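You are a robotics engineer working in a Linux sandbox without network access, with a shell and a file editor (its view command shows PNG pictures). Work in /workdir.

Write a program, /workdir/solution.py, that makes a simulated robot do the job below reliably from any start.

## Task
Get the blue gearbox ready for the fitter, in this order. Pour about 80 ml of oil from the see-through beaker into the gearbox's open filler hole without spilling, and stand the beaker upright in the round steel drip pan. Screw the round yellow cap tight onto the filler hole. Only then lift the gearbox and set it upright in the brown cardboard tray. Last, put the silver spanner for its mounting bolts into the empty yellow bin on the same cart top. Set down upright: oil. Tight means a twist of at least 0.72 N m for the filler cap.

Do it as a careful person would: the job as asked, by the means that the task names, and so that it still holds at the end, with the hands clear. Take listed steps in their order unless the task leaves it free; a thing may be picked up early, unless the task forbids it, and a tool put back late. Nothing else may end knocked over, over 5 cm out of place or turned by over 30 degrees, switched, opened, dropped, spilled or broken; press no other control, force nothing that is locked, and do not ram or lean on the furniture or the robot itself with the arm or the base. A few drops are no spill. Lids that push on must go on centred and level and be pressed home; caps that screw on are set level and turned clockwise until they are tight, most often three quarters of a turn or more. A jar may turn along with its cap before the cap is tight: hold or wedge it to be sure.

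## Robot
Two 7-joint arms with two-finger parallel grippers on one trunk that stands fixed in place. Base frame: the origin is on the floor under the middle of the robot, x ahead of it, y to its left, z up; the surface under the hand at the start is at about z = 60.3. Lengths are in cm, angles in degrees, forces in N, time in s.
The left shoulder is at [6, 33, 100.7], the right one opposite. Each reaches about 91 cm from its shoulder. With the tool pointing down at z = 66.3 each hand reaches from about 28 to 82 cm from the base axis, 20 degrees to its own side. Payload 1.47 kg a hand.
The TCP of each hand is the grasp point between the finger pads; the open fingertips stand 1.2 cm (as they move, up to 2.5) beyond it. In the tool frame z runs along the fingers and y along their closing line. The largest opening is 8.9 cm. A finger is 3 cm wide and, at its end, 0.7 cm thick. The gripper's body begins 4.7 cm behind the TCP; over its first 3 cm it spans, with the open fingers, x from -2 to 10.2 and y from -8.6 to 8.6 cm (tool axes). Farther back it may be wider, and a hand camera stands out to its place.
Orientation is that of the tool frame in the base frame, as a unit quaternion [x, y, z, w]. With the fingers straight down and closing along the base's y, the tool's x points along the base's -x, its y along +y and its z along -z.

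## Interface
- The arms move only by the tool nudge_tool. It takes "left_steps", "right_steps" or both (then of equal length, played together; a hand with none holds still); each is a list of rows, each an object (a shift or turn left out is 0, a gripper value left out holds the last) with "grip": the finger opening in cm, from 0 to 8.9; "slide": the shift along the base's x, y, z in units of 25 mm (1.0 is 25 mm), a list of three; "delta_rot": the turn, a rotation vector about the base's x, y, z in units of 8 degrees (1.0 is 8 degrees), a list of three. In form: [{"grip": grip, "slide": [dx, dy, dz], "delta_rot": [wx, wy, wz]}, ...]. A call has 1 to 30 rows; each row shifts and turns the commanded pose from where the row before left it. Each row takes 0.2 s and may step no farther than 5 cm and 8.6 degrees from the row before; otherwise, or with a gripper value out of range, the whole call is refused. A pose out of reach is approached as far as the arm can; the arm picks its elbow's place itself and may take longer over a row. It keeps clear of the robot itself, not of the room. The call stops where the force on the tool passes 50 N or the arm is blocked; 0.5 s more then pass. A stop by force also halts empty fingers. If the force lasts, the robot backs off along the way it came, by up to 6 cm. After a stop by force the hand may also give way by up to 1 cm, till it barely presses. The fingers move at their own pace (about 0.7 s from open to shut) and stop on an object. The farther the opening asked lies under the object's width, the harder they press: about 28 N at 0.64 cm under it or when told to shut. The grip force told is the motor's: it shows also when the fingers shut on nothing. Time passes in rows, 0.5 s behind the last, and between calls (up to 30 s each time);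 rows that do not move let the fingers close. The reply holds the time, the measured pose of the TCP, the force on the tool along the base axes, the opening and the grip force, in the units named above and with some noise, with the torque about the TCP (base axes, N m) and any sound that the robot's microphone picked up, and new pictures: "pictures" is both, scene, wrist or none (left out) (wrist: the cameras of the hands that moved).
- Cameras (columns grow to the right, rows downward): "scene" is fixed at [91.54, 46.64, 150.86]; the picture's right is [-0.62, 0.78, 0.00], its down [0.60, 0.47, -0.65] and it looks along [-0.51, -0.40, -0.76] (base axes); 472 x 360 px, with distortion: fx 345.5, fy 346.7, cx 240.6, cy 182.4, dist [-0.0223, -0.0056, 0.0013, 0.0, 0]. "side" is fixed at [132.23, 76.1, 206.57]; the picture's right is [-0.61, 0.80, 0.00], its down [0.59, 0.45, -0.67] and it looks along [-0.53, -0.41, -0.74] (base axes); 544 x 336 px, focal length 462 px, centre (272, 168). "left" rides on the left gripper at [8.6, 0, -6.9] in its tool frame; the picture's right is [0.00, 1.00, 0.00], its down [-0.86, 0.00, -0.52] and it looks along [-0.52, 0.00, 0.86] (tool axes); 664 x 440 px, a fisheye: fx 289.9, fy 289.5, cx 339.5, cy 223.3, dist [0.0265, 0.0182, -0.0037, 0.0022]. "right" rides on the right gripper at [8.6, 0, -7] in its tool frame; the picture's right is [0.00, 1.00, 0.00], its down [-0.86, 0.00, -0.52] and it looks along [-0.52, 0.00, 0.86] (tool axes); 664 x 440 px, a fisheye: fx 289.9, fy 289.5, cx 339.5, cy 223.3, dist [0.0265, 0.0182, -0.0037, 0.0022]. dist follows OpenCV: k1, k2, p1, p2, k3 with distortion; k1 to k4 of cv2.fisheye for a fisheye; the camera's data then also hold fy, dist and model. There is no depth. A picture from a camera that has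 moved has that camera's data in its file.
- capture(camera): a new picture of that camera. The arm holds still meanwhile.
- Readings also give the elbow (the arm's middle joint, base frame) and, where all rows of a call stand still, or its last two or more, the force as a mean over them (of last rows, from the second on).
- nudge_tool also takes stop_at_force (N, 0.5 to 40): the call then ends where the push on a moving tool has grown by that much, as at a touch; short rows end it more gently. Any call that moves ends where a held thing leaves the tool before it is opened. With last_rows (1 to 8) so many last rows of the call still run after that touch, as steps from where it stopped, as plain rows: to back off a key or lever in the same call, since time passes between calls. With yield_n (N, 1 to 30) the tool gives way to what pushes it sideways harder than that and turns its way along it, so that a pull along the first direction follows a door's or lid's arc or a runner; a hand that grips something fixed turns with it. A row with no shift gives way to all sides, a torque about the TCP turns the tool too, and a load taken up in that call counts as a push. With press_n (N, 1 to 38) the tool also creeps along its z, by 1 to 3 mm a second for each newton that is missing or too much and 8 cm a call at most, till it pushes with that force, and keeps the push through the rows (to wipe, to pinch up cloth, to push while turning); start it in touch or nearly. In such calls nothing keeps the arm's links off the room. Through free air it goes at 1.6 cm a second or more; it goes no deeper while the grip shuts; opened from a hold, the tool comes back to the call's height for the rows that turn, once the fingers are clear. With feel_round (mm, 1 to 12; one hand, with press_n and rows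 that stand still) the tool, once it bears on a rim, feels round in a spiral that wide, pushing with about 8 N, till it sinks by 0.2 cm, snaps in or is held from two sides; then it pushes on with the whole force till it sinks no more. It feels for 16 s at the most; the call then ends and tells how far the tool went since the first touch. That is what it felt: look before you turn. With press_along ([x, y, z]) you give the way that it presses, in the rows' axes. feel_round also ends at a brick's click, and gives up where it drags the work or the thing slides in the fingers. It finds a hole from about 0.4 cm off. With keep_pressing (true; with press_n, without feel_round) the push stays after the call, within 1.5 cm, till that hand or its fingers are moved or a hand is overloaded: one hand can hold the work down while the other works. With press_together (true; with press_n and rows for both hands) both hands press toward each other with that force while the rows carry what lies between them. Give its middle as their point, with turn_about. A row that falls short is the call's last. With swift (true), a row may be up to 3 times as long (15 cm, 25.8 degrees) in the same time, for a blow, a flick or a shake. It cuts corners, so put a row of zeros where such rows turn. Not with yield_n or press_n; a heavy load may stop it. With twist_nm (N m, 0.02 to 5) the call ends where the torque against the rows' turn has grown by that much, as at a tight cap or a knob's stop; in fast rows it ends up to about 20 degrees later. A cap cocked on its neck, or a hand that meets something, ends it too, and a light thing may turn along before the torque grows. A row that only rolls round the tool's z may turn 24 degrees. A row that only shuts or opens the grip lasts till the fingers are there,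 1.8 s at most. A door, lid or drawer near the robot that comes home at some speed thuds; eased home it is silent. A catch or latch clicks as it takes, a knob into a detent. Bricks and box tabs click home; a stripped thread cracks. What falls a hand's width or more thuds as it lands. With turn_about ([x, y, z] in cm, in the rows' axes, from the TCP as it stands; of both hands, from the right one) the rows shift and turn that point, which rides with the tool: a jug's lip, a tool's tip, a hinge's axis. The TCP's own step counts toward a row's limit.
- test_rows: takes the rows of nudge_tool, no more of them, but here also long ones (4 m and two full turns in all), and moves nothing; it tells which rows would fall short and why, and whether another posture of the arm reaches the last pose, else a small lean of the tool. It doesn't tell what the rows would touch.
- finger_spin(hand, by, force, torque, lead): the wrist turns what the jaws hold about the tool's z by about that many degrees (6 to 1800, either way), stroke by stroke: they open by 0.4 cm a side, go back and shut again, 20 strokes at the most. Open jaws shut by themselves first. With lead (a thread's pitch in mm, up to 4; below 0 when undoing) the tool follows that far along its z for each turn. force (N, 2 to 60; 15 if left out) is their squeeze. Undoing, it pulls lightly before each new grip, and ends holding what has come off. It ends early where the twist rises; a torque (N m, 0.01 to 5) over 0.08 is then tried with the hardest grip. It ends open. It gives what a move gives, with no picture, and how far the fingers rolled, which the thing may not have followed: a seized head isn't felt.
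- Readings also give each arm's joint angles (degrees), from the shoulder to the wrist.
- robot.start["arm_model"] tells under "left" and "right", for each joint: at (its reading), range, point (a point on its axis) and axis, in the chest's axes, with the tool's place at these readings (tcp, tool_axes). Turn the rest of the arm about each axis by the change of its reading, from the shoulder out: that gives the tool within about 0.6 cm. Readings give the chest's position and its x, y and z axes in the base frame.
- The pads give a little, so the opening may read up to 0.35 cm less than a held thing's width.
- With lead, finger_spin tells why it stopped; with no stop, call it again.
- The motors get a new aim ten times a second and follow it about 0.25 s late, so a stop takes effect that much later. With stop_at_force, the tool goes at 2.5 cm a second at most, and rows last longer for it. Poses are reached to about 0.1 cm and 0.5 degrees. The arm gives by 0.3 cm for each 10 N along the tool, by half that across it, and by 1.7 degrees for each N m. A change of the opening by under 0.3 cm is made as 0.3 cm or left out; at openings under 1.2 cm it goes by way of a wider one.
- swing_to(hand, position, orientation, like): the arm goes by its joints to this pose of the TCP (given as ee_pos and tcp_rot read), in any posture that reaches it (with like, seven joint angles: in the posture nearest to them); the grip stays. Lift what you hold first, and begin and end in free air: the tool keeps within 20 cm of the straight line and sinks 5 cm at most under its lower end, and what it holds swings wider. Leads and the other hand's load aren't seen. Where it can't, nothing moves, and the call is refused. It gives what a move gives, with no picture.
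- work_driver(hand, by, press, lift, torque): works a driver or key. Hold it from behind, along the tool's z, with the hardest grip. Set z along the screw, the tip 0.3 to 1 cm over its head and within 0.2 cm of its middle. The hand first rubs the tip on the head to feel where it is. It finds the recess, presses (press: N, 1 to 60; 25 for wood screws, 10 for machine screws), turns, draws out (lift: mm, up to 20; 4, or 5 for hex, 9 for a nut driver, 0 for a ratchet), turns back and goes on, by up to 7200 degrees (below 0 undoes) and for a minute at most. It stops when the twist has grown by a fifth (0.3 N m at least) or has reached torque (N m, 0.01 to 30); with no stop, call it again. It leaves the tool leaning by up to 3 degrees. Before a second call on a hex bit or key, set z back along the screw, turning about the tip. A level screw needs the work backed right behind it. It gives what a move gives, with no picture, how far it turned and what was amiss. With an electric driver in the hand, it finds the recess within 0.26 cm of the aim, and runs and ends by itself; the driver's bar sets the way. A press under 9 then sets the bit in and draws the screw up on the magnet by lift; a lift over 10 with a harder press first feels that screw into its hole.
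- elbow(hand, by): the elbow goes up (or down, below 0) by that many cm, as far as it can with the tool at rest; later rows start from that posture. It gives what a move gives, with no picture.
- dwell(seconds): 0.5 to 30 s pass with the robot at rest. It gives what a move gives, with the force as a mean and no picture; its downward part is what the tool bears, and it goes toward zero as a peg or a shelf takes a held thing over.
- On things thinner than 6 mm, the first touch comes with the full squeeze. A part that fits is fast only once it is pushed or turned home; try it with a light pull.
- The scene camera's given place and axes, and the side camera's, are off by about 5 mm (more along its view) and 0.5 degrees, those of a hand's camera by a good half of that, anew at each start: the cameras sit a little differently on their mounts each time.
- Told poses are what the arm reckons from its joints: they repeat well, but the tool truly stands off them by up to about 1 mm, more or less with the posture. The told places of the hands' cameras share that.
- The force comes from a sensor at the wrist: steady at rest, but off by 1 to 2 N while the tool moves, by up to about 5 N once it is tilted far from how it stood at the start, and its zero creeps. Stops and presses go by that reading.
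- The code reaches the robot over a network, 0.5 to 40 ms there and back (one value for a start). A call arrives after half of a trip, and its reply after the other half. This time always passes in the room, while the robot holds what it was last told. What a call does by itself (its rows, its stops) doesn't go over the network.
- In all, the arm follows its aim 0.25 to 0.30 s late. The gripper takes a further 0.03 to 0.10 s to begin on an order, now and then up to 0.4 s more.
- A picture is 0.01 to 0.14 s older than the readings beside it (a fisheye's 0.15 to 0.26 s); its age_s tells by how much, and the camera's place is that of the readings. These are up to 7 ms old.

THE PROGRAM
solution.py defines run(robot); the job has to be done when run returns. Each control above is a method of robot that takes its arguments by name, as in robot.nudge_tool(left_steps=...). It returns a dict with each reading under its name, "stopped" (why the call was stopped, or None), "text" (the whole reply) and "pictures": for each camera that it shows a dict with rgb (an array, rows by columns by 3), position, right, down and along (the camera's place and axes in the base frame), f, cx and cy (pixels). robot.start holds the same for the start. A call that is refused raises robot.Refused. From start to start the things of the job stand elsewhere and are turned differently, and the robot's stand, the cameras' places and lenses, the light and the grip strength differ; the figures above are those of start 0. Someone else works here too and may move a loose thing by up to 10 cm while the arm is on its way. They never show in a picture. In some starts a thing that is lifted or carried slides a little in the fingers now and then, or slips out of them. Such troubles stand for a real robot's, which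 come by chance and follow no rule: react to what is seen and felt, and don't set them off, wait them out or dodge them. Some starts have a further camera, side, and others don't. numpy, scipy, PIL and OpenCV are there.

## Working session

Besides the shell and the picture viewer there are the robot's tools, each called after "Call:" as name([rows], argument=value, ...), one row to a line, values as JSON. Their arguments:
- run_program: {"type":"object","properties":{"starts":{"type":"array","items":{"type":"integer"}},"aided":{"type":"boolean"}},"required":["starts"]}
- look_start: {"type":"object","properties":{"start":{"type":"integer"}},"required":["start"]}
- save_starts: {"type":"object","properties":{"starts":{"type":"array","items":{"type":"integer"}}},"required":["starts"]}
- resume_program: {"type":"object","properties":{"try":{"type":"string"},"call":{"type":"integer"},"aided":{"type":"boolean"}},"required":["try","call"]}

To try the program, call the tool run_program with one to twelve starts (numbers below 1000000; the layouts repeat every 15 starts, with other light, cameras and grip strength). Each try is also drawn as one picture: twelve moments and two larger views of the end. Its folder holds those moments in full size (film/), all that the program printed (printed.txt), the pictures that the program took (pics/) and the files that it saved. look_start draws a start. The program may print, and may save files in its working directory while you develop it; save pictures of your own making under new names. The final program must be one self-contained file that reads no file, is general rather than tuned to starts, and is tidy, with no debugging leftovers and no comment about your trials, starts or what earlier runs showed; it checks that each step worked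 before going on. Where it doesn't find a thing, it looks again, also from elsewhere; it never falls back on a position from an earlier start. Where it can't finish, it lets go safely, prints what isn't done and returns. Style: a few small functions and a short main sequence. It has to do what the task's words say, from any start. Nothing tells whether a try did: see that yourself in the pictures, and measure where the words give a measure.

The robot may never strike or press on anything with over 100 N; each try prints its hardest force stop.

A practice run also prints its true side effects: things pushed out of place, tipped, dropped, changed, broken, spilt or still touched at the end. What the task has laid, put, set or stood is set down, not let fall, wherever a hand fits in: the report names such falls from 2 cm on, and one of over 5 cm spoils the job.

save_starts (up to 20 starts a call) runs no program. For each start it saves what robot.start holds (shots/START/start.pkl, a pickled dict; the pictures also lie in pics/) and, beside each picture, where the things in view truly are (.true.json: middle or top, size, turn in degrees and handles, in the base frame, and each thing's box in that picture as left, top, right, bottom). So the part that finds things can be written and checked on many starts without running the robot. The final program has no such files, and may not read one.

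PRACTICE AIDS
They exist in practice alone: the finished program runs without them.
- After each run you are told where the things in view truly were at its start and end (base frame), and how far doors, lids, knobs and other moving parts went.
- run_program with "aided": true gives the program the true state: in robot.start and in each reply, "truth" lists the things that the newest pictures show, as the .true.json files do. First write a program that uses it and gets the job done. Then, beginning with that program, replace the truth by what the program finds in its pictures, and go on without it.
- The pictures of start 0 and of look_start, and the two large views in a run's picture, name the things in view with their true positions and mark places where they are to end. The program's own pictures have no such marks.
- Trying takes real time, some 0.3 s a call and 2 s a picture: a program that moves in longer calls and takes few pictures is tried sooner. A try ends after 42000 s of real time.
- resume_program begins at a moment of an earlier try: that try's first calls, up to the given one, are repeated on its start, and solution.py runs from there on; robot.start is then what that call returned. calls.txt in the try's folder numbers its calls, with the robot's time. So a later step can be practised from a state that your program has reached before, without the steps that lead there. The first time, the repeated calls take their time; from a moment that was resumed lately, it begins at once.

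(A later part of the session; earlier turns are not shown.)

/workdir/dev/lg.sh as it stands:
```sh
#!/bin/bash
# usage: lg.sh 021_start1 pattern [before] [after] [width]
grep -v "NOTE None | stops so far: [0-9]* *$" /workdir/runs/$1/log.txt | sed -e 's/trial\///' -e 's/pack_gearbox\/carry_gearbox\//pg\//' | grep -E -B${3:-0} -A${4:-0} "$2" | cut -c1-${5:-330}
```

```bash
cd /workdir; dev/lg.sh 021_start0 "Could not put the spanner into the bin: a move" 12 40 230; echo ======; dev/lg.sh 021_start9 "Could not put the spanner into the bin: a move" 8 26 230
```

```text
  REFINE spanner stow_spanner/approach/in_place/refine v70 z67 err [-0.04  0.07  0.44] share 0.79
#313 t513 r2 stow_spanner/approach  | L4 [42.0 22.1 63.6 -89.6 0.1 0.1] F[0.3 0.1 -0.1] T[-0.03 0.05 0.0] w4.0 g0.0 q[12 34 2 143 -17 3 -60]
  REFINE spanner stow_spanner/approach/in_place/refine v71 z64 err [-0.07  0.04  0.26] share 0.70
#316 t515 r1 stow_spanner/approach  | L1 [41.9 22.0 63.6 -89.6 0.1 0.1] F[0.3 0.2 0.0] T[-0.04 0.04 0.01] w4.0 g0.0 q[12 34 2 143 -17 3 -59]
   cost 1.8 move the spanner
   PLAN_SPANNER (array([  0.  ,   0.  ,  62.64, 180.  ,   0.  ,   0.  ]), array([  0.  ,   0.  ,  63.04, 330.  ,   0.  ,   0.  ]))
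#317 t519 r4 stow_spanner/touch_down  | L11 [42.0 22.0 62.7 -89.6 0.1 0.1] F[0.2 -0.1 0.3] T[0.0 0.05 0.01] w4.0 g0.0 q[12 36 1 142 -17 2 -59]
   NOTE stopped in row 8 (left hand): the force on the tool changed by as much as was asked; the commanded pose now lies on the row's line, as far along as the tool got | stopped in row 8 (left hand): the force on the tool changed
#318 t519 r1 stow_spanner  | L1 [41.9 22.0 62.8 -89.6 0.1 0.1] F[0.4 0.3 -0.1] T[-0.05 0.06 0.0] w4.0 g0.1 q[12 36 1 143 -17 2 -59]
#319 t520 r2 stow_spanner/take_up/grip  | L1 [41.9 22.1 62.8 -89.6 -0.3 -0.2] F[-0.2 0.8 0.9] T[-0.26 0.0 -0.02] w1.36 g27.9 q[13 36 1 142 -17 2 -59]
#320 t522 r2 stow_spanner/take_up  | L4 [42.0 22.1 64.8 -89.6 -0.3 -0.2] F[0.3 0.3 -0.2] T[-0.05 0.04 0.0] w0.0 g22.1 q[11 31 2 144 -17 5 -59]
   NOTE stopped in row 4 (left hand): the held thing left the tool; the commanded pose is now the measured one | stopped in row 4 (left hand): the held thing left the tool; the commanded pose is now the measured one
>>> Could not put the spanner into the bin: a move was stopped: stopped in row 4 (left hand): the held thing left the tool; the commanded pose is now the measured one
#321 t523 r1 get_clear/let_go/grip  | L1 [42.0 22.1 64.8 -89.6 -0.3 -0.2] F[0.1 0.4 -0.4] T[-0.08 0.02 0.0] w2.48 g0.2 q[11 31 2 144 -17 5 -59]
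#322 t524 r1 get_clear/let_go/grip  | R1 [38.0 -50.0 100.0 -0.1 0.2 -0.1] F[-0.1 -0.5 0.5] T[0.07 0.0 0.0] w8.84 g0.1 q[-26 -22 -2 133 -1 69 -27]
#323 t526 r3 get_clear/rise  | L8 [41.9 22.0 86.3 -89.6 -0.2 -0.1] F[0.5 0.2 -0.3] T[-0.04 0.07 0.0] w2.48 g0.1 q[0 -9 17 145 3 44 -75]
#324 t529 r3 get_clear/park/swing swing_to | L0 [38.1 49.9 100.0 -0.2 0.1 0.1] F[0.2 0.2 0.0] T[-0.04 0.02 0.0] w2.48 g0.0 q[-26 -22 -1 133 -1 69 -27]
#325 t531 r3 survey/swing swing_to | L0 [47.0 27.0 95.0 -0.1 0.1 0.1] F[0.2 0.2 -0.3] T[-0.04 0.04 0.0] w2.48 g0.1 q[8 -9 0 130 0 59 8]
#326 t533 r3 survey/swing swing_to | R0 [47.0 -19.1 95.0 -0.0 0.0 0.1] F[0.1 -0.3 -0.1] T[0.05 0.01 -0.02] w8.84 g0.0 q[17 -6 2 126 0 60 18]
#331 t538 r3 survey  | L6 [64.0 22.0 92.0 0.1 27.9 -0.2] F[0.0 0.5 0.0] T[-0.08 -0.02 -0.02] w2.48 g0.1 q[10 11 1 122 -15 20 24] | R6 [64.0 -13.9 92.1 -0.1 28.0 -0.1] F[-0.4 0.0 0.9] T[0.01 0.0 0.0] w8.84 g0.0 q[20 15 0 116 -22 24
  FIND tray survey/find v75 z92 err [0.21 0.18 0.23] sure 1.81 (0.8s)
  FIND beaker survey/find v75 z92 err [-0.65  0.23  0.  ] sure 1.59 (1.7s)
  FIND bin survey/find v75 z92 err [ 0.18 -0.09 -1.  ] sure 2.11 (1.6s)
  FIND capped gearbox survey/find v75 z92 err [-0.14 -0.14  0.33] sure 1.84 (3.2s)
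  FIND pan survey/find v75 z92 err [-0.21 -0.14  0.  ] sure 1.12 (1.5s)
  FIND spanner survey/find v75 z92 err [ 39.2  -27.54  -1.16] sure 1.57 (0.9s)
#336 t553 r16 survey  | L16 [38.0 50.0 100.0 0.1 0.2 -0.0] F[0.1 0.2 -0.1] T[-0.03 0.02 0.0] w2.48 g0.0 q[-9 -23 -17 133 -7 69 -22] | R16 [38.0 -50.0 100.0 0.3 0.3 -0.1] F[0.0 0.0 0.3] T[0.0 0.0 0.0] w8.84 g0.0 q[-1 -24 -23 133 -1
#337 t556 r3 stow_spanner/spanner_in_bin/travel  | L10 [55.6 30.9 92.2 -2.3 27.5 -0.0] F[-0.1 0.5 0.1] T[-0.08 -0.02 -0.02] w2.48 g0.1 q[3 -5 -1 142 0 15 0]
  FIND bin stow_spanner/spanner_in_bin/relocate/find v76 z92 err [-0.45 -0.14 -0.11] sure 2.09 (0.2s)
  FIND spanner stow_spanner/spanner_in_bin/find v76 z92 err [ 29.8    4.42 -29.73] sure 0.69 (0.2s)
#340 t558 r2 stow_spanner/grip  | L1 [55.6 30.9 92.3 -2.3 27.7 -0.0] F[-0.1 0.6 0.1] T[-0.09 -0.02 -0.02] w4.0 g0.0 q[3 -5 -1 142 0 15 0]
   cost 2003.4 move the spanner
>>> Could not put the spanner into the bin: there is no room to move the spanner
#341 t561 r4 get_clear/let_go/grip  | L1 [55.6 30.9 92.3 -2.3 27.7 -0.0] F[-0.2 0.4 0.0] T[-0.07 -0.04 -0.01] w6.47 g0.1 q[3 -5 -1 142 0 15 0]
#342 t563 r3 get_clear/park/swing swing_to | L0 [37.9 50.0 100.0 0.1 -0.0 0.0] F[0.0 0.2 -0.2] T[-0.04 0.0 0.0] w6.47 g0.1 q[-27 -22 -1 133 0 69 -28]
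>>> real 1238 calls 342 pics 77
======
#256 t426 r5 stow_spanner/touch_down  | L11 [46.1 29.9 62.7 75.6 0.2 0.0] F[0.0 0.7 0.7] T[-0.11 -0.01 0.01] w3.98 g0.1 q[2 37 1 138 -9 5 87]
   NOTE stopped in row 8 (left hand): the force on the tool changed by as much as was asked; the commanded pose now lies on the row's line, as far along as the tool got | stopped in row 8 (left hand): the force on the tool changed
#257 t427 r1 stow_spanner  | L1 [46.0 29.9 62.8 75.6 0.2 0.0] F[0.0 0.6 0.3] T[-0.09 -0.02 0.0] w3.98 g0.0 q[2 37 1 138 -9 5 87]
#258 t428 r2 stow_spanner/take_up/grip  | L1 [46.1 29.9 62.8 75.7 0.2 0.0] F[0.5 0.6 0.1] T[-0.09 0.05 0.0] w1.36 g28.3 q[2 37 1 138 -9 5 87]
#259 t429 r3 stow_spanner/take_up  | L4 [46.0 29.9 64.8 75.7 0.1 0.1] F[0.1 0.7 -1.0] T[-0.1 -0.01 0.0] w1.36 g27.2 q[1 33 2 139 -8 8 87]
#260 t432 r4 stow_spanner/take_up/rise  | L8 [46.0 29.9 86.3 75.7 0.1 0.1] F[0.1 0.6 -1.0] T[-0.09 0.0 0.01] w1.36 g28.1 q[-2 -4 7 140 0 44 80]
#261 t434 r4 stow_spanner/travel  | L12 [67.3 25.0 86.3 28.5 0.0 0.1] F[0.4 0.3 0.6] T[-0.04 0.02 0.0] w0.0 g22.7 q[-1 35 11 86 -7 60 40]
   NOTE stopped in row 9 (left hand): the held thing left the tool; the commanded pose is now the measured one | stopped in row 9 (left hand): the held thing left the tool; the commanded pose is now the measured one
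>>> Could not put the spanner into the bin: a move was stopped: stopped in row 9 (left hand): the held thing left the tool; the commanded pose is now the measured one
#262 t435 r2 get_clear/let_go/grip  | L1 [67.4 25.0 86.3 28.5 0.0 0.1] F[0.1 0.8 0.2] T[-0.11 0.0 0.0] w2.5 g0.1 q[-1 35 11 86 -7 60 40]
#263 t438 r4 get_clear/park/swing swing_to | L0 [38.0 50.0 100.0 0.1 -0.0 -0.1] F[0.2 0.6 0.1] T[-0.09 0.02 0.01] w2.5 g0.0 q[-27 -22 -1 133 0 69 -28]
#264 t440 r3 survey/swing swing_to | L0 [47.0 27.1 95.0 0.2 -0.0 -0.1] F[0.0 0.8 0.1] T[-0.12 -0.01 0.0] w2.5 g0.0 q[7 -10 1 130 0 59 8]
#265 t442 r3 survey/swing swing_to | R0 [47.0 -19.0 95.0 0.2 0.0 0.1] F[0.0 0.0 0.5] T[-0.02 -0.02 0.01] w8.85 g0.1 q[18 -6 0 126 0 60 19]
   TRUTH spanner [46.1 30.  76. ] -> [64.9 23.2 25. ] z 64.8
#270 t446 r3 survey  | L7 [64.0 22.0 92.0 -0.2 27.8 0.3] F[0.1 0.2 -0.4] T[-0.04 -0.03 -0.02] w2.5 g0.1 q[10 11 1 122 -16 20 25] | R7 [64.0 -13.9 91.9 -0.2 27.9 0.1] F[-0.2 0.2 0.2] T[0.03 -0.05 -0.01] w8.85 g0.1 q[21 15 -2 116 -2
  FIND tray survey/find v61 z92 err [ 0.29 -0.08 -0.29] sure 2.00 (0.8s)
  FIND capped gearbox survey/find v61 z92 err [ 0.09  0.1  -0.1 ] sure 2.12 (3.5s)
  FIND bin survey/find v61 z92 err [-0.18 -0.26 -0.2 ] sure 2.10 (1.7s)
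  FIND spanner survey/find v61 z92 err [-28.19 -50.26 -24.68] sure 1.47 (0.9s)
  FIND beaker survey/find v61 z92 err [-0.49  0.01  0.  ] sure 1.37 (1.7s)
  FIND pan survey/find v61 z92 err [-0.02  0.01  0.  ] sure 1.29 (1.4s)
#275 t463 r17 survey  | L16 [38.1 49.9 100.1 -0.0 0.3 -0.3] F[-0.2 0.5 0.3] T[-0.08 -0.05 0.0] w2.5 g0.0 q[-9 -23 -16 133 -6 69 -22] | R16 [38.1 -50.0 100.1 0.2 0.1 -0.3] F[0.0 0.0 0.1] T[0.0 -0.02 0.0] w8.85 g0.0 q[-2 -24 -22 133
#276 t466 r4 stow_spanner/spanner_in_bin/travel  | L12 [63.0 25.1 92.2 -7.8 28.0 0.2] F[-0.4 0.8 -0.1] T[-0.11 -0.07 -0.06] w2.5 g0.0 q[7 8 0 126 -1 18 1]
  FIND bin stow_spanner/spanner_in_bin/relocate/find v62 z92 err [-0.19 -0.33  0.  ] sure 2.05 (0.2s)
  FIND spanner stow_spanner/spanner_in_bin/find v62 z92 err [  0.76   0.58 179.61] sure 1.13 (0.1s)
#279 t469 r3 stow_spanner/survey/swing swing_to | L0 [47.0 27.0 95.0 0.0 0.3 0.1] F[-0.3 0.7 0.1] T[-0.1 -0.06 0.0] w2.5 g0.0 q[7 -10 1 130 0 59 8]
#280 t470 r2 stow_spanner/survey/swing swing_to | R0 [47.0 -18.9 95.0 -0.1 0.1 0.0] F[0.3 -0.1 0.3] T[-0.01 0.04 -0.01] w8.85 g0.1 q[15 -6 4 126 0 59 19]
#285 t474 r3 stow_spanner/survey  | L6 [64.0 22.0 92.0 -0.2 27.5 0.1] F[-0.5 0.5 0.1] T[-0.08 -0.09 -0.03] w2.5 g0.1 q[10 11 1 122 -15 20 24] | R6 [64.0 -14.0 91.9 -0.0 27.4 -0.1] F[-0.1 0.2 0.0] T[-0.01 -0.05 -0.01] w8.85 g0.0 q[
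  FIND tray stow_spanner/survey/find v66 z92 err [ 0.28 -0.09 -0.17] sure 1.98 (0.7s)
  FIND capped gearbox stow_spanner/survey/find v66 z92 err [ 0.07  0.11 -0.37] sure 2.11 (2.9s)
  FIND bin stow_spanner/survey/find v66 z92 err [-0.19 -0.27 -0.52] sure 2.12 (1.3s)
  FIND spanner stow_spanner/survey/find v66 z92 err [-14.54 -50.79 150.76] sure 1.43 (0.8s)
  FIND beaker stow_spanner/survey/find v66 z92 err [ 39.29 -35.84   0.  ] sure 1.35 (1.7s)
  FIND pan stow_spanner/survey/find v66 z92 err [-0.05  0.06  0.  ] sure 1.25 (1.3s)
#290 t488 r15 stow_spanner/survey  | L15 [42.0 30.0 87.0 -69.7 10.4 -0.2] F[-0.1 0.6 0.2] T[-0.07 -0.02 0.0] w2.5 g0.0 q[-2 -14 3 150 16 42 -81] | R15 [42.0 -21.9 87.1 70.2 10.5 0.0] F[0.1 0.3 0.1] T[-0.05 -0.02 0.01] w8.85 g0.1 q
```

```bash
cd /workdir; for s in 0 1 2 3 5 6 7 9 10 12 13 14; do echo == $s; dev/lg.sh 021_start$s "fit_cap  \| R29|fit_cap  \| R30" 0 1 200 | grep -v -E "grip|^--" ; done
```

```text
== 0
#122 t214 r17 fit_cap  | R29 [29.7 -5.7 73.1 46.2 0.0 -0.3] F[-4.8 -2.2 9.6] T[-0.04 0.03 0.04] w6.32 g28.2 q[47 12 2 151 -2 17 4]
#123 t220 r17 fit_cap  | R29 [29.7 -5.7 72.9 -93.6 0.0 -0.5] F[-3.4 -1.8 11.2] T[-0.01 0.35 0.05] w6.32 g27.9 q[74 14 -22 150 18 18 129]
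#128 t238 r7 fit_cap  | R29 [29.7 -5.9 72.9 127.8 -0.2 0.2] F[-0.4 -1.8 0.7] T[0.12 0.02 -0.35] w6.36 g28.0 q[27 13 19 151 -15 18 -68]
   NOTE stopped in row 15 (right hand): the torque grew by the amount asked; the commanded pose is now the measured one | stopped in row 15 (right hand): the torque grew by the amount asked; the comma
== 1
#122 t211 r14 fit_cap  | R29 [45.6 -4.8 73.1 35.7 0.1 -0.1] F[1.5 -0.3 7.8] T[-0.35 0.08 0.05] w6.31 g27.9 q[26 28 9 125 -9 28 6]
#123 t218 r16 fit_cap  | R29 [45.4 -5.1 72.9 -104.2 -0.1 -0.3] F[-2.9 -3.9 9.9] T[-0.15 0.13 0.01] w6.31 g27.7 q[55 29 -19 125 19 29 126]
#128 t234 r5 fit_cap  | R29 [45.2 -5.5 72.4 151.2 -0.3 1.3] F[3.4 0.7 -1.1] T[0.11 -0.02 0.05] w6.35 g26.8 q[3 33 31 124 -32 33 -93]
   NOTE stopped in row 10 (right hand): the force on the tool passed its limit at 85 N (the readings are from after the stop); the commanded pose is now the measured one | stops so far: 1, the hardest
== 2
#122 t212 r15 fit_cap  | R29 [36.3 -12.0 73.1 38.2 0.4 -0.1] F[-3.0 -2.5 11.1] T[-0.11 0.11 0.06] w6.32 g27.2 q[32 13 2 150 -2 17 -2]
#123 t218 r15 fit_cap  | R29 [36.3 -12.0 72.9 -101.8 0.4 -0.2] F[-3.0 -2.8 12.4] T[-0.11 0.09 0.07] w6.32 g27.5 q[61 15 -23 149 18 19 124]
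#128 t236 r8 fit_cap  | R29 [36.3 -12.0 72.8 119.9 -0.1 0.1] F[-1.0 -0.6 0.5] T[-0.06 -0.04 -0.36] w6.37 g27.9 q[14 14 18 149 -15 18 -74]
   NOTE stopped in row 15 (right hand): the torque grew by the amount asked; the commanded pose is now the measured one | stopped in row 15 (right hand): the torque grew by the amount asked; the comma
== 3
#123 t229 r15 fit_cap  | R29 [36.3 2.6 73.1 49.4 0.2 -0.2] F[-4.1 -5.2 10.1] T[-0.11 -0.09 0.06] w6.36 g25.8 q[42 25 7 129 -7 26 6]
#124 t236 r16 fit_cap  | R29 [36.4 2.7 73.0 -90.5 0.0 -0.3] F[-2.8 -3.9 9.3] T[-0.01 0.09 0.08] w6.36 g25.3 q[70 27 -20 128 20 28 126]
#129 t254 r8 fit_cap  | R29 [36.4 2.6 72.8 129.9 -0.1 -0.2] F[-0.3 0.1 -0.3] T[0.01 -0.05 -0.44] w6.33 g25.9 q[24 28 24 128 -24 28 -63]
   NOTE stopped in row 15 (right hand): the torque grew by the amount asked; the commanded pose is now the measured one | stopped in row 15 (right hand): the torque grew by the amount asked; the comma
== 5
#124 t234 r16 fit_cap  | R29 [50.2 -3.5 73.1 29.8 0.1 0.1] F[-4.6 -2.8 9.0] T[-0.05 0.06 0.07] w6.36 g28.1 q[10 36 24 113 -25 36 21]
#125 t240 r15 fit_cap  | R29 [50.1 -3.6 72.9 -110.0 0.3 0.1] F[-6.5 -4.5 10.0] T[-0.08 0.0 0.06] w6.36 g27.7 q[39 34 -6 114 5 33 140]
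#130 t258 r9 fit_cap  | R29 [50.2 -3.5 72.8 109.6 0.0 0.6] F[1.0 0.2 -0.1] T[-0.03 0.03 -0.45] w6.33 g27.2 q[-1 42 37 111 -38 40 -51]
   NOTE stopped in row 15 (right hand): the torque grew by the amount asked; the commanded pose is now the measured one | stopped in row 15 (right hand): the torque grew by the amount asked; the comma
== 6
#150 t270 r32 fit_cap  | R29 [55.4 -4.2 73.0 34.8 -0.0 0.3] F[-7.8 -5.5 10.3] T[0.16 0.23 0.07] w6.33 g28.1 q[4 44 29 102 -29 42 14]
#151 t276 r30 fit_cap  | R29 [55.6 -4.0 72.8 -105.4 -0.1 0.4] F[-3.5 -0.6 7.8] T[-0.03 -0.08 0.02] w6.33 g27.8 q[32 40 -2 103 1 37 135]
#156 t294 r15 fit_cap  | R29 [55.6 -4.2 72.7 116.7 0.2 -0.7] F[0.4 1.2 0.0] T[-0.04 0.03 -0.49] w6.36 g27.7 q[-5 49 40 101 -42 45 -60]
   NOTE stopped in row 15 (right hand): the torque grew by the amount asked; the commanded pose is now the measured one | stopped in row 15 (right hand): the torque grew by the amount asked; the comma
== 7
#124 t230 r15 fit_cap  | R29 [35.2 -4.0 73.1 41.0 0.1 -0.0] F[-2.2 -2.7 8.2] T[-0.02 0.06 0.07] w6.4 g27.6 q[34 18 9 141 -8 21 10]
#125 t237 r14 fit_cap  | R29 [35.2 -4.0 72.9 -98.9 0.2 0.0] F[-3.2 -3.2 10.9] T[-0.04 0.05 0.06] w6.4 g27.7 q[64 19 -18 140 15 22 132]
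#130 t255 r8 fit_cap  | R29 [35.2 -4.0 72.8 121.2 -0.1 -0.1] F[-1.1 -0.4 0.6] T[-0.03 0.0 -0.44] w6.37 g28.2 q[16 21 26 140 -24 23 -59]
   NOTE stopped in row 15 (right hand): the torque grew by the amount asked; the commanded pose is now the measured one | stopped in row 15 (right hand): the torque grew by the amount asked; the comma
== 9
#124 t221 r14 fit_cap  | R29 [46.4 -3.9 73.2 34.1 -0.2 -0.4] F[-3.8 -1.2 8.8] T[-0.1 0.06 0.06] w6.36 g27.8 q[26 29 9 122 -10 30 9]
#125 t228 r14 fit_cap  | R29 [46.5 -3.9 73.1 -106.0 -0.5 -0.1] F[-2.8 -1.2 7.9] T[-0.04 -0.08 0.0] w6.36 g27.8 q[54 30 -18 122 19 30 128]
#130 t246 r9 fit_cap  | R29 [46.5 -3.9 72.6 114.9 -0.1 -0.6] F[-1.3 -0.3 1.0] T[-0.02 -0.01 -0.44] w6.36 g28.0 q[10 32 25 121 -27 31 -60]
   NOTE stopped in row 15 (right hand): the torque grew by the amount asked; the commanded pose is now the measured one | stopped in row 15 (right hand): the torque grew by the amount asked; the comma
== 10
#157 t301 r27 fit_cap  | R29 [45.0 -12.1 73.0 25.4 -0.2 -0.3] F[-7.1 -2.2 11.5] T[-0.11 0.1 0.04] w6.33 g25.5 q[25 22 3 134 -4 24 6]
#158 t308 r29 fit_cap  | R29 [45.1 -12.0 72.8 -114.6 0.2 -0.4] F[-5.7 -1.7 10.8] T[0.1 0.2 0.04] w6.33 g25.1 q[54 25 -24 133 23 26 126]
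#163 t326 r15 fit_cap  | R29 [45.1 -12.2 72.7 105.8 -0.3 0.4] F[0.4 0.5 0.0] T[0.01 -0.06 -0.43] w6.37 g24.7 q[6 24 20 133 -20 26 -63]
   NOTE stopped in row 15 (right hand): the torque grew by the amount asked; the commanded pose is now the measured one | stopped in row 15 (right hand): the torque grew by the amount asked; the comma
== 12
#124 t228 r14 fit_cap  | R29 [42.2 -21.7 73.1 21.0 -0.2 -0.1] F[-4.1 -1.1 10.4] T[-0.06 0.04 0.07] w6.32 g28.1 q[15 14 2 148 -2 19 -2]
#125 t235 r13 fit_cap  | R29 [42.1 -21.7 72.9 -119.3 -0.2 -0.1] F[-3.5 -1.0 8.6] T[-0.07 -0.01 0.06] w6.32 g28.2 q[44 16 -23 147 20 19 122]
#130 t253 r9 fit_cap  | R29 [42.1 -21.6 72.9 101.4 -0.1 0.1] F[-1.4 0.8 -0.1] T[-0.05 -0.1 -0.4] w6.36 g27.8 q[-3 15 18 147 -15 19 -73]
   NOTE stopped in row 15 (right hand): the torque grew by the amount asked; the commanded pose is now the measured one | stopped in row 15 (right hand): the torque grew by the amount asked; the comma
== 13
#124 t223 r14 fit_cap  | R29 [33.6 -4.4 73.0 48.2 0.1 -0.2] F[-4.1 -2.9 8.8] T[0.0 0.05 0.07] w6.37 g27.3 q[36 17 9 144 -8 20 4]
#125 t229 r15 fit_cap  | R29 [33.7 -4.3 72.9 -91.9 0.1 -0.2] F[-3.1 -1.7 10.5] T[-0.09 0.07 0.07] w6.37 g27.8 q[65 18 -16 143 15 21 127]
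#130 t247 r8 fit_cap  | R29 [33.7 -4.4 72.8 128.9 -0.0 0.0] F[-0.4 -0.5 0.3] T[0.03 0.14 -0.46] w6.34 g28.0 q[15 19 27 143 -24 22 -65]
   NOTE stopped in row 15 (right hand): the torque grew by the amount asked; the commanded pose is now the measured one | stopped in row 15 (right hand): the torque grew by the amount asked; the comma
== 14
#121 t212 r14 fit_cap  | R29 [35.7 -9.5 73.1 43.8 -0.1 0.0] F[-2.3 -4.5 9.2] T[0.01 0.05 0.05] w6.39 g28.1 q[32 14 6 148 -4 18 -2]
#122 t218 r14 fit_cap  | R29 [35.7 -9.5 72.9 -96.1 -0.0 0.3] F[-2.2 -4.9 9.5] T[-0.03 -0.01 0.07] w6.39 g27.3 q[61 15 -20 148 16 18 123]
#127 t236 r8 fit_cap  | R29 [35.6 -9.5 72.8 124.2 -0.3 -0.0] F[-1.7 -0.6 0.8] T[-0.05 -0.07 -0.44] w6.37 g27.5 q[13 16 22 147 -19 19 -72]
   NOTE stopped in row 15 (right hand): the torque grew by the amount asked; the commanded pose is now the measured one | stopped in row 15 (right hand): the torque grew by the amount asked; the comma
```

```bash
cd /workdir; for s in 0 1 2 3 5 6 7 9 12 13 14; do echo == $s; dev/lg.sh 021_start$s "(FIND|REFINE) (tray p|capped gearbox pack_gearbox/rel|bin st|spanner stow_spanner/spanner_in)" 0 0 150 | grep -v "^--" | sed -e 's/ [a-z_/]* v/ v/' | tr '\n' ';' | sed 's/  */ /g'; echo; done
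```

```text
== 0
 FIND capped gearbox v50 z94 err [ 0.15 -0.01 -0.52] sure 2.15 (0.6s); FIND tray v50 z94 err [-1.09 0.25 0.69] sure 1.24 (0.2s); REFINE tray v64 z74 err [-0.29 -0.03 0.62] share 0.75; FIND capped gearbox v66 z88 err [-0.11 0.06 0.28] sure 2.01 (0.6s); FIND tray v66 z88 err [-0.04 0.02 -1.03] sure 1.86 (0.2s); FIND bin v67 z92 err [-0.45 -0.13 -0.07] sure 2.25 (0.2s); FIND spanner v67 z92 err [ 29.6 13.09 -153.79] sure 0.78 (0.1s); FIND bin v76 z92 err [-0.45 -0.14 -0.11] sure 2.09 (0.2s); FIND spanner v76 z92 err [ 29.8 4.42 -29.73] sure 0.69 (0.2s);
== 1
 REFINE tray v50 z74 err [-0.18 0.18 0.08] share 0.75; FIND capped gearbox v52 z88 err [-0.06 -0.06 -0.41] sure 2.07 (0.6s); FIND tray v52 z88 err [0.18 0.06 0.04] sure 1.92 (0.2s); FIND bin v53 z92 err [-0.29 0.36 0.78] sure 2.07 (0.3s); FIND spanner v53 z92 err [ 36.07 7.77 -176.04] sure 1.02 (0.2s); REFINE bin v58 z79 err [-0.17 0.14 -0.45] share 0.50; FIND bin v59 z92 err [ 0.01 0.36 -0.37] sure 1.89 (0.2s); FIND spanner v59 z92 err [-0.11 -0.04 -0.19] sure 1.65 (0.2s);
== 2
 REFINE tray v50 z74 err [-0.17 0.19 0.16] share 0.72; FIND capped gearbox v52 z88 err [-0.16 -0.1 -0.06] sure 2.00 (0.7s); FIND tray v52 z88 err [-0.28 -0.2 0.32] sure 1.96 (0.2s); FIND bin v53 z92 err [ 0.06 -0.35 0.1 ] sure 2.25 (0.2s); FIND spanner v53 z92 err [35.68 0.55 31.65] sure 1.05 (0.1s); REFINE bin v58 z79 err [-0.1 -0.63 -1.25] share 0.46; FIND bin v59 z92 err [0.07 0.31 0.32] sure 2.03 (0.2s); FIND spanner v59 z92 err [-0.1 -0.01 0.35] sure 1.94 (0.1s);
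== 3
 FIND capped gearbox v50 z88 err [ 0.22 -0.1 1.03] sure 2.09 (0.7s); FIND tray v50 z88 err [-0.24 -0.19 -0. ] sure 1.39 (0.2s); REFINE tray v60 z73 err [-0.04 -0.2 -0.24] share 0.71; FIND capped gearbox v62 z94 err [ 0.06 -0.16 0.11] sure 2.06 (0.6s); FIND tray v62 z94 err [-0.07 -0.21 -0.21] sure 1.81 (0.2s); FIND bin v63 z92 err [0.42 0.07 0.15] sure 2.32 (0.2s); FIND spanner v63 z92 err [35.6 -1.04 80.57] sure 0.77 (0.1s); REFINE bin v68 z79 err [ 1.14 -0.12 -1.21] share 0.43; FIND bin v69 z92 err [-0.46 0.05 0.2 ] sure 2.07 (0.2s); FIND spanner v69 z92 err [-0.01 -0.22 0.94] sure 1.73 (0.2s);
== 5
 REFINE tray v50 z73 err [-0.26 -0.13 -0.03] share 0.69; FIND capped gearbox v52 z93 err [0.05 0.02 0.46] sure 2.02 (0.6s); FIND tray v52 z93 err [-0.19 -0.09 0.4 ] sure 1.99 (0.2s); FIND bin v53 z92 err [0.43 0.22 0.08] sure 2.19 (0.2s); FIND spanner v53 z92 err [32.84 11.14 24.33] sure 0.87 (0.1s); REFINE bin v58 z79 err [ 0.18 -0.23 -0.1 ] share 0.52; FIND bin v59 z92 err [-0.55 0.21 0.19] sure 2.11 (0.2s); FIND spanner v59 z92 err [-0.01 0.11 -0.46] sure 1.55 (0.2s);
== 6
 REFINE tray v59 z74 err [-0.24 -0.12 0.03] share 0.82; FIND capped gearbox v61 z88 err [-0.03 -0.11 -0.54] sure 1.90 (0.7s); FIND tray v61 z88 err [-0.09 -0.01 0.11] sure 1.97 (0.2s); FIND bin v62 z92 err [0.22 0.21 0.45] sure 2.29 (0.2s); FIND spanner v62 z92 err [33.69 9.83 -8.96] sure 1.00 (0.1s); REFINE bin v67 z79 err [-0. 0.25 0.29] share 0.53; FIND bin v68 z92 err [0.19 0.19 0.34] sure 2.14 (0.2s); FIND spanner v68 z92 err [ 0.03 -0.14 0.57] sure 1.85 (0.2s);
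== 7
 FIND capped gearbox v62 z87 err [-0.1 -0.02 0.54] sure 2.20 (0.7s); FIND tray v62 z87 err [-0.08 0.1 -0.1 ] sure 2.05 (0.2s); REFINE tray v72 z73 err [-0.12 0.1 -0.24] share 0.63; FIND capped gearbox v74 z93 err [0.15 0.03 0.59] sure 1.95 (0.6s); FIND tray v74 z93 err [-0.09 -0.12 -0.38] sure 1.95 (0.2s); FIND bin v75 z92 err [0.58 0.02 0.54] sure 2.10 (0.3s); FIND spanner v75 z92 err [36.27 16.99 55.49] sure 0.87 (0.2s); REFINE bin v80 z79 err [ 0.35 -0.04 1.22] share 0.64; FIND bin v81 z92 err [-0.17 -0.1 0.8 ] sure 2.00 (0.2s); FIND spanner v81 z92 err [0.21 0.03 0.45] sure 1.95 (0.2s);
== 9
 REFINE tray v50 z73 err [-0.1 0.05 0.44] share 0.57; FIND capped gearbox v52 z94 err [ 0.05 0.04 -0.48] sure 2.07 (0.7s); FIND tray v52 z94 err [-0.18 0.1 -0.14] sure 1.81 (0.2s); FIND bin v53 z92 err [-0.15 -0.34 0.14] sure 2.12 (0.2s); FIND spanner v53 z92 err [ 32.36 -13.4 146.82] sure 1.19 (0.1s); FIND bin v62 z92 err [-0.19 -0.33 0. ] sure 2.05 (0.2s); FIND spanner v62 z92 err [ 0.76 0.58 179.61] sure 1.13 (0.1s); FIND bin v66 z92 err [-0.19 -0.27 -0.52] sure 2.12 (1.3s);
== 12
 FIND capped gearbox v50 z86 err [ 0.15 -0.02 0.09] sure 2.17 (0.6s); FIND tray v50 z86 err [-0.31 -0.01 0.21] sure 1.33 (0.2s); REFINE tray v60 z73 err [ 0.12 -0.07 -0.41] share 0.61; FIND capped gearbox v62 z88 err [ 0.18 0.09 -1.18] sure 1.81 (0.6s); FIND tray v62 z88 err [ 0.17 -0.1 -0.29] sure 1.95 (0.2s); FIND bin v63 z92 err [ 0.56 -0.04 -0.34] sure 2.14 (0.2s); FIND spanner v63 z92 err [30.35 -2.64 1.49] sure 0.89 (0.1s); REFINE bin v68 z79 err [1.13 0.05 0.26] share 0.60; FIND bin v69 z92 err [-0.18 0.01 -0.21] sure 1.99 (0.3s); FIND spanner v69 z92 err [0.19 0.14 0.18] sure 1.68 (0.2s);
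== 13
 REFINE tray v50 z74 err [-0.02 -0.2 0.32] share 0.77; FIND capped gearbox v52 z88 err [ 0.08 0.16 -0.79] sure 1.87 (0.6s); FIND tray v52 z88 err [-0.01 -0.15 0.13] sure 2.13 (0.2s); FIND bin v53 z92 err [ 0.6 0.17 -0.17] sure 2.30 (0.2s); FIND spanner v53 z92 err [ 31.7 0.12 144.07] sure 0.94 (0.2s); REFINE bin v58 z79 err [ 0.35 -0.14 0.01] share 0.53; FIND bin v59 z92 err [-0.23 -0.26 -0.03] sure 1.98 (0.2s); FIND spanner v59 z92 err [0.15 0.01 0.52] sure 1.66 (0.2s);
== 14
 FIND capped gearbox v50 z87 err [ 0.14 -0.3 -0.2 ] sure 2.03 (0.6s); FIND tray v50 z87 err [-0.01 -0.24 0.55] sure 2.07 (0.2s); REFINE tray v60 z73 err [ 0.15 -0.2 0.39] share 0.78; FIND capped gearbox v62 z88 err [ 0.14 0.06 -0.14] sure 1.93 (0.7s); FIND tray v62 z88 err [ 0.26 -0.17 0.03] sure 2.06 (0.2s); FIND bin v63 z92 err [0.67 0.2 0.1 ] sure 2.14 (0.2s); FIND spanner v63 z92 err [41.45 -5.34 90.3 ] sure 0.86 (0.1s); REFINE bin v68 z79 err [ 0.42 -0.04 0.34] share 0.63; FIND bin v69 z92 err [-0.08 0.19 0.29] sure 1.97 (0.2s); FIND spanner v69 z92 err [ 0.28 -0.01 0.51] sure 1.58 (0.1s);
```

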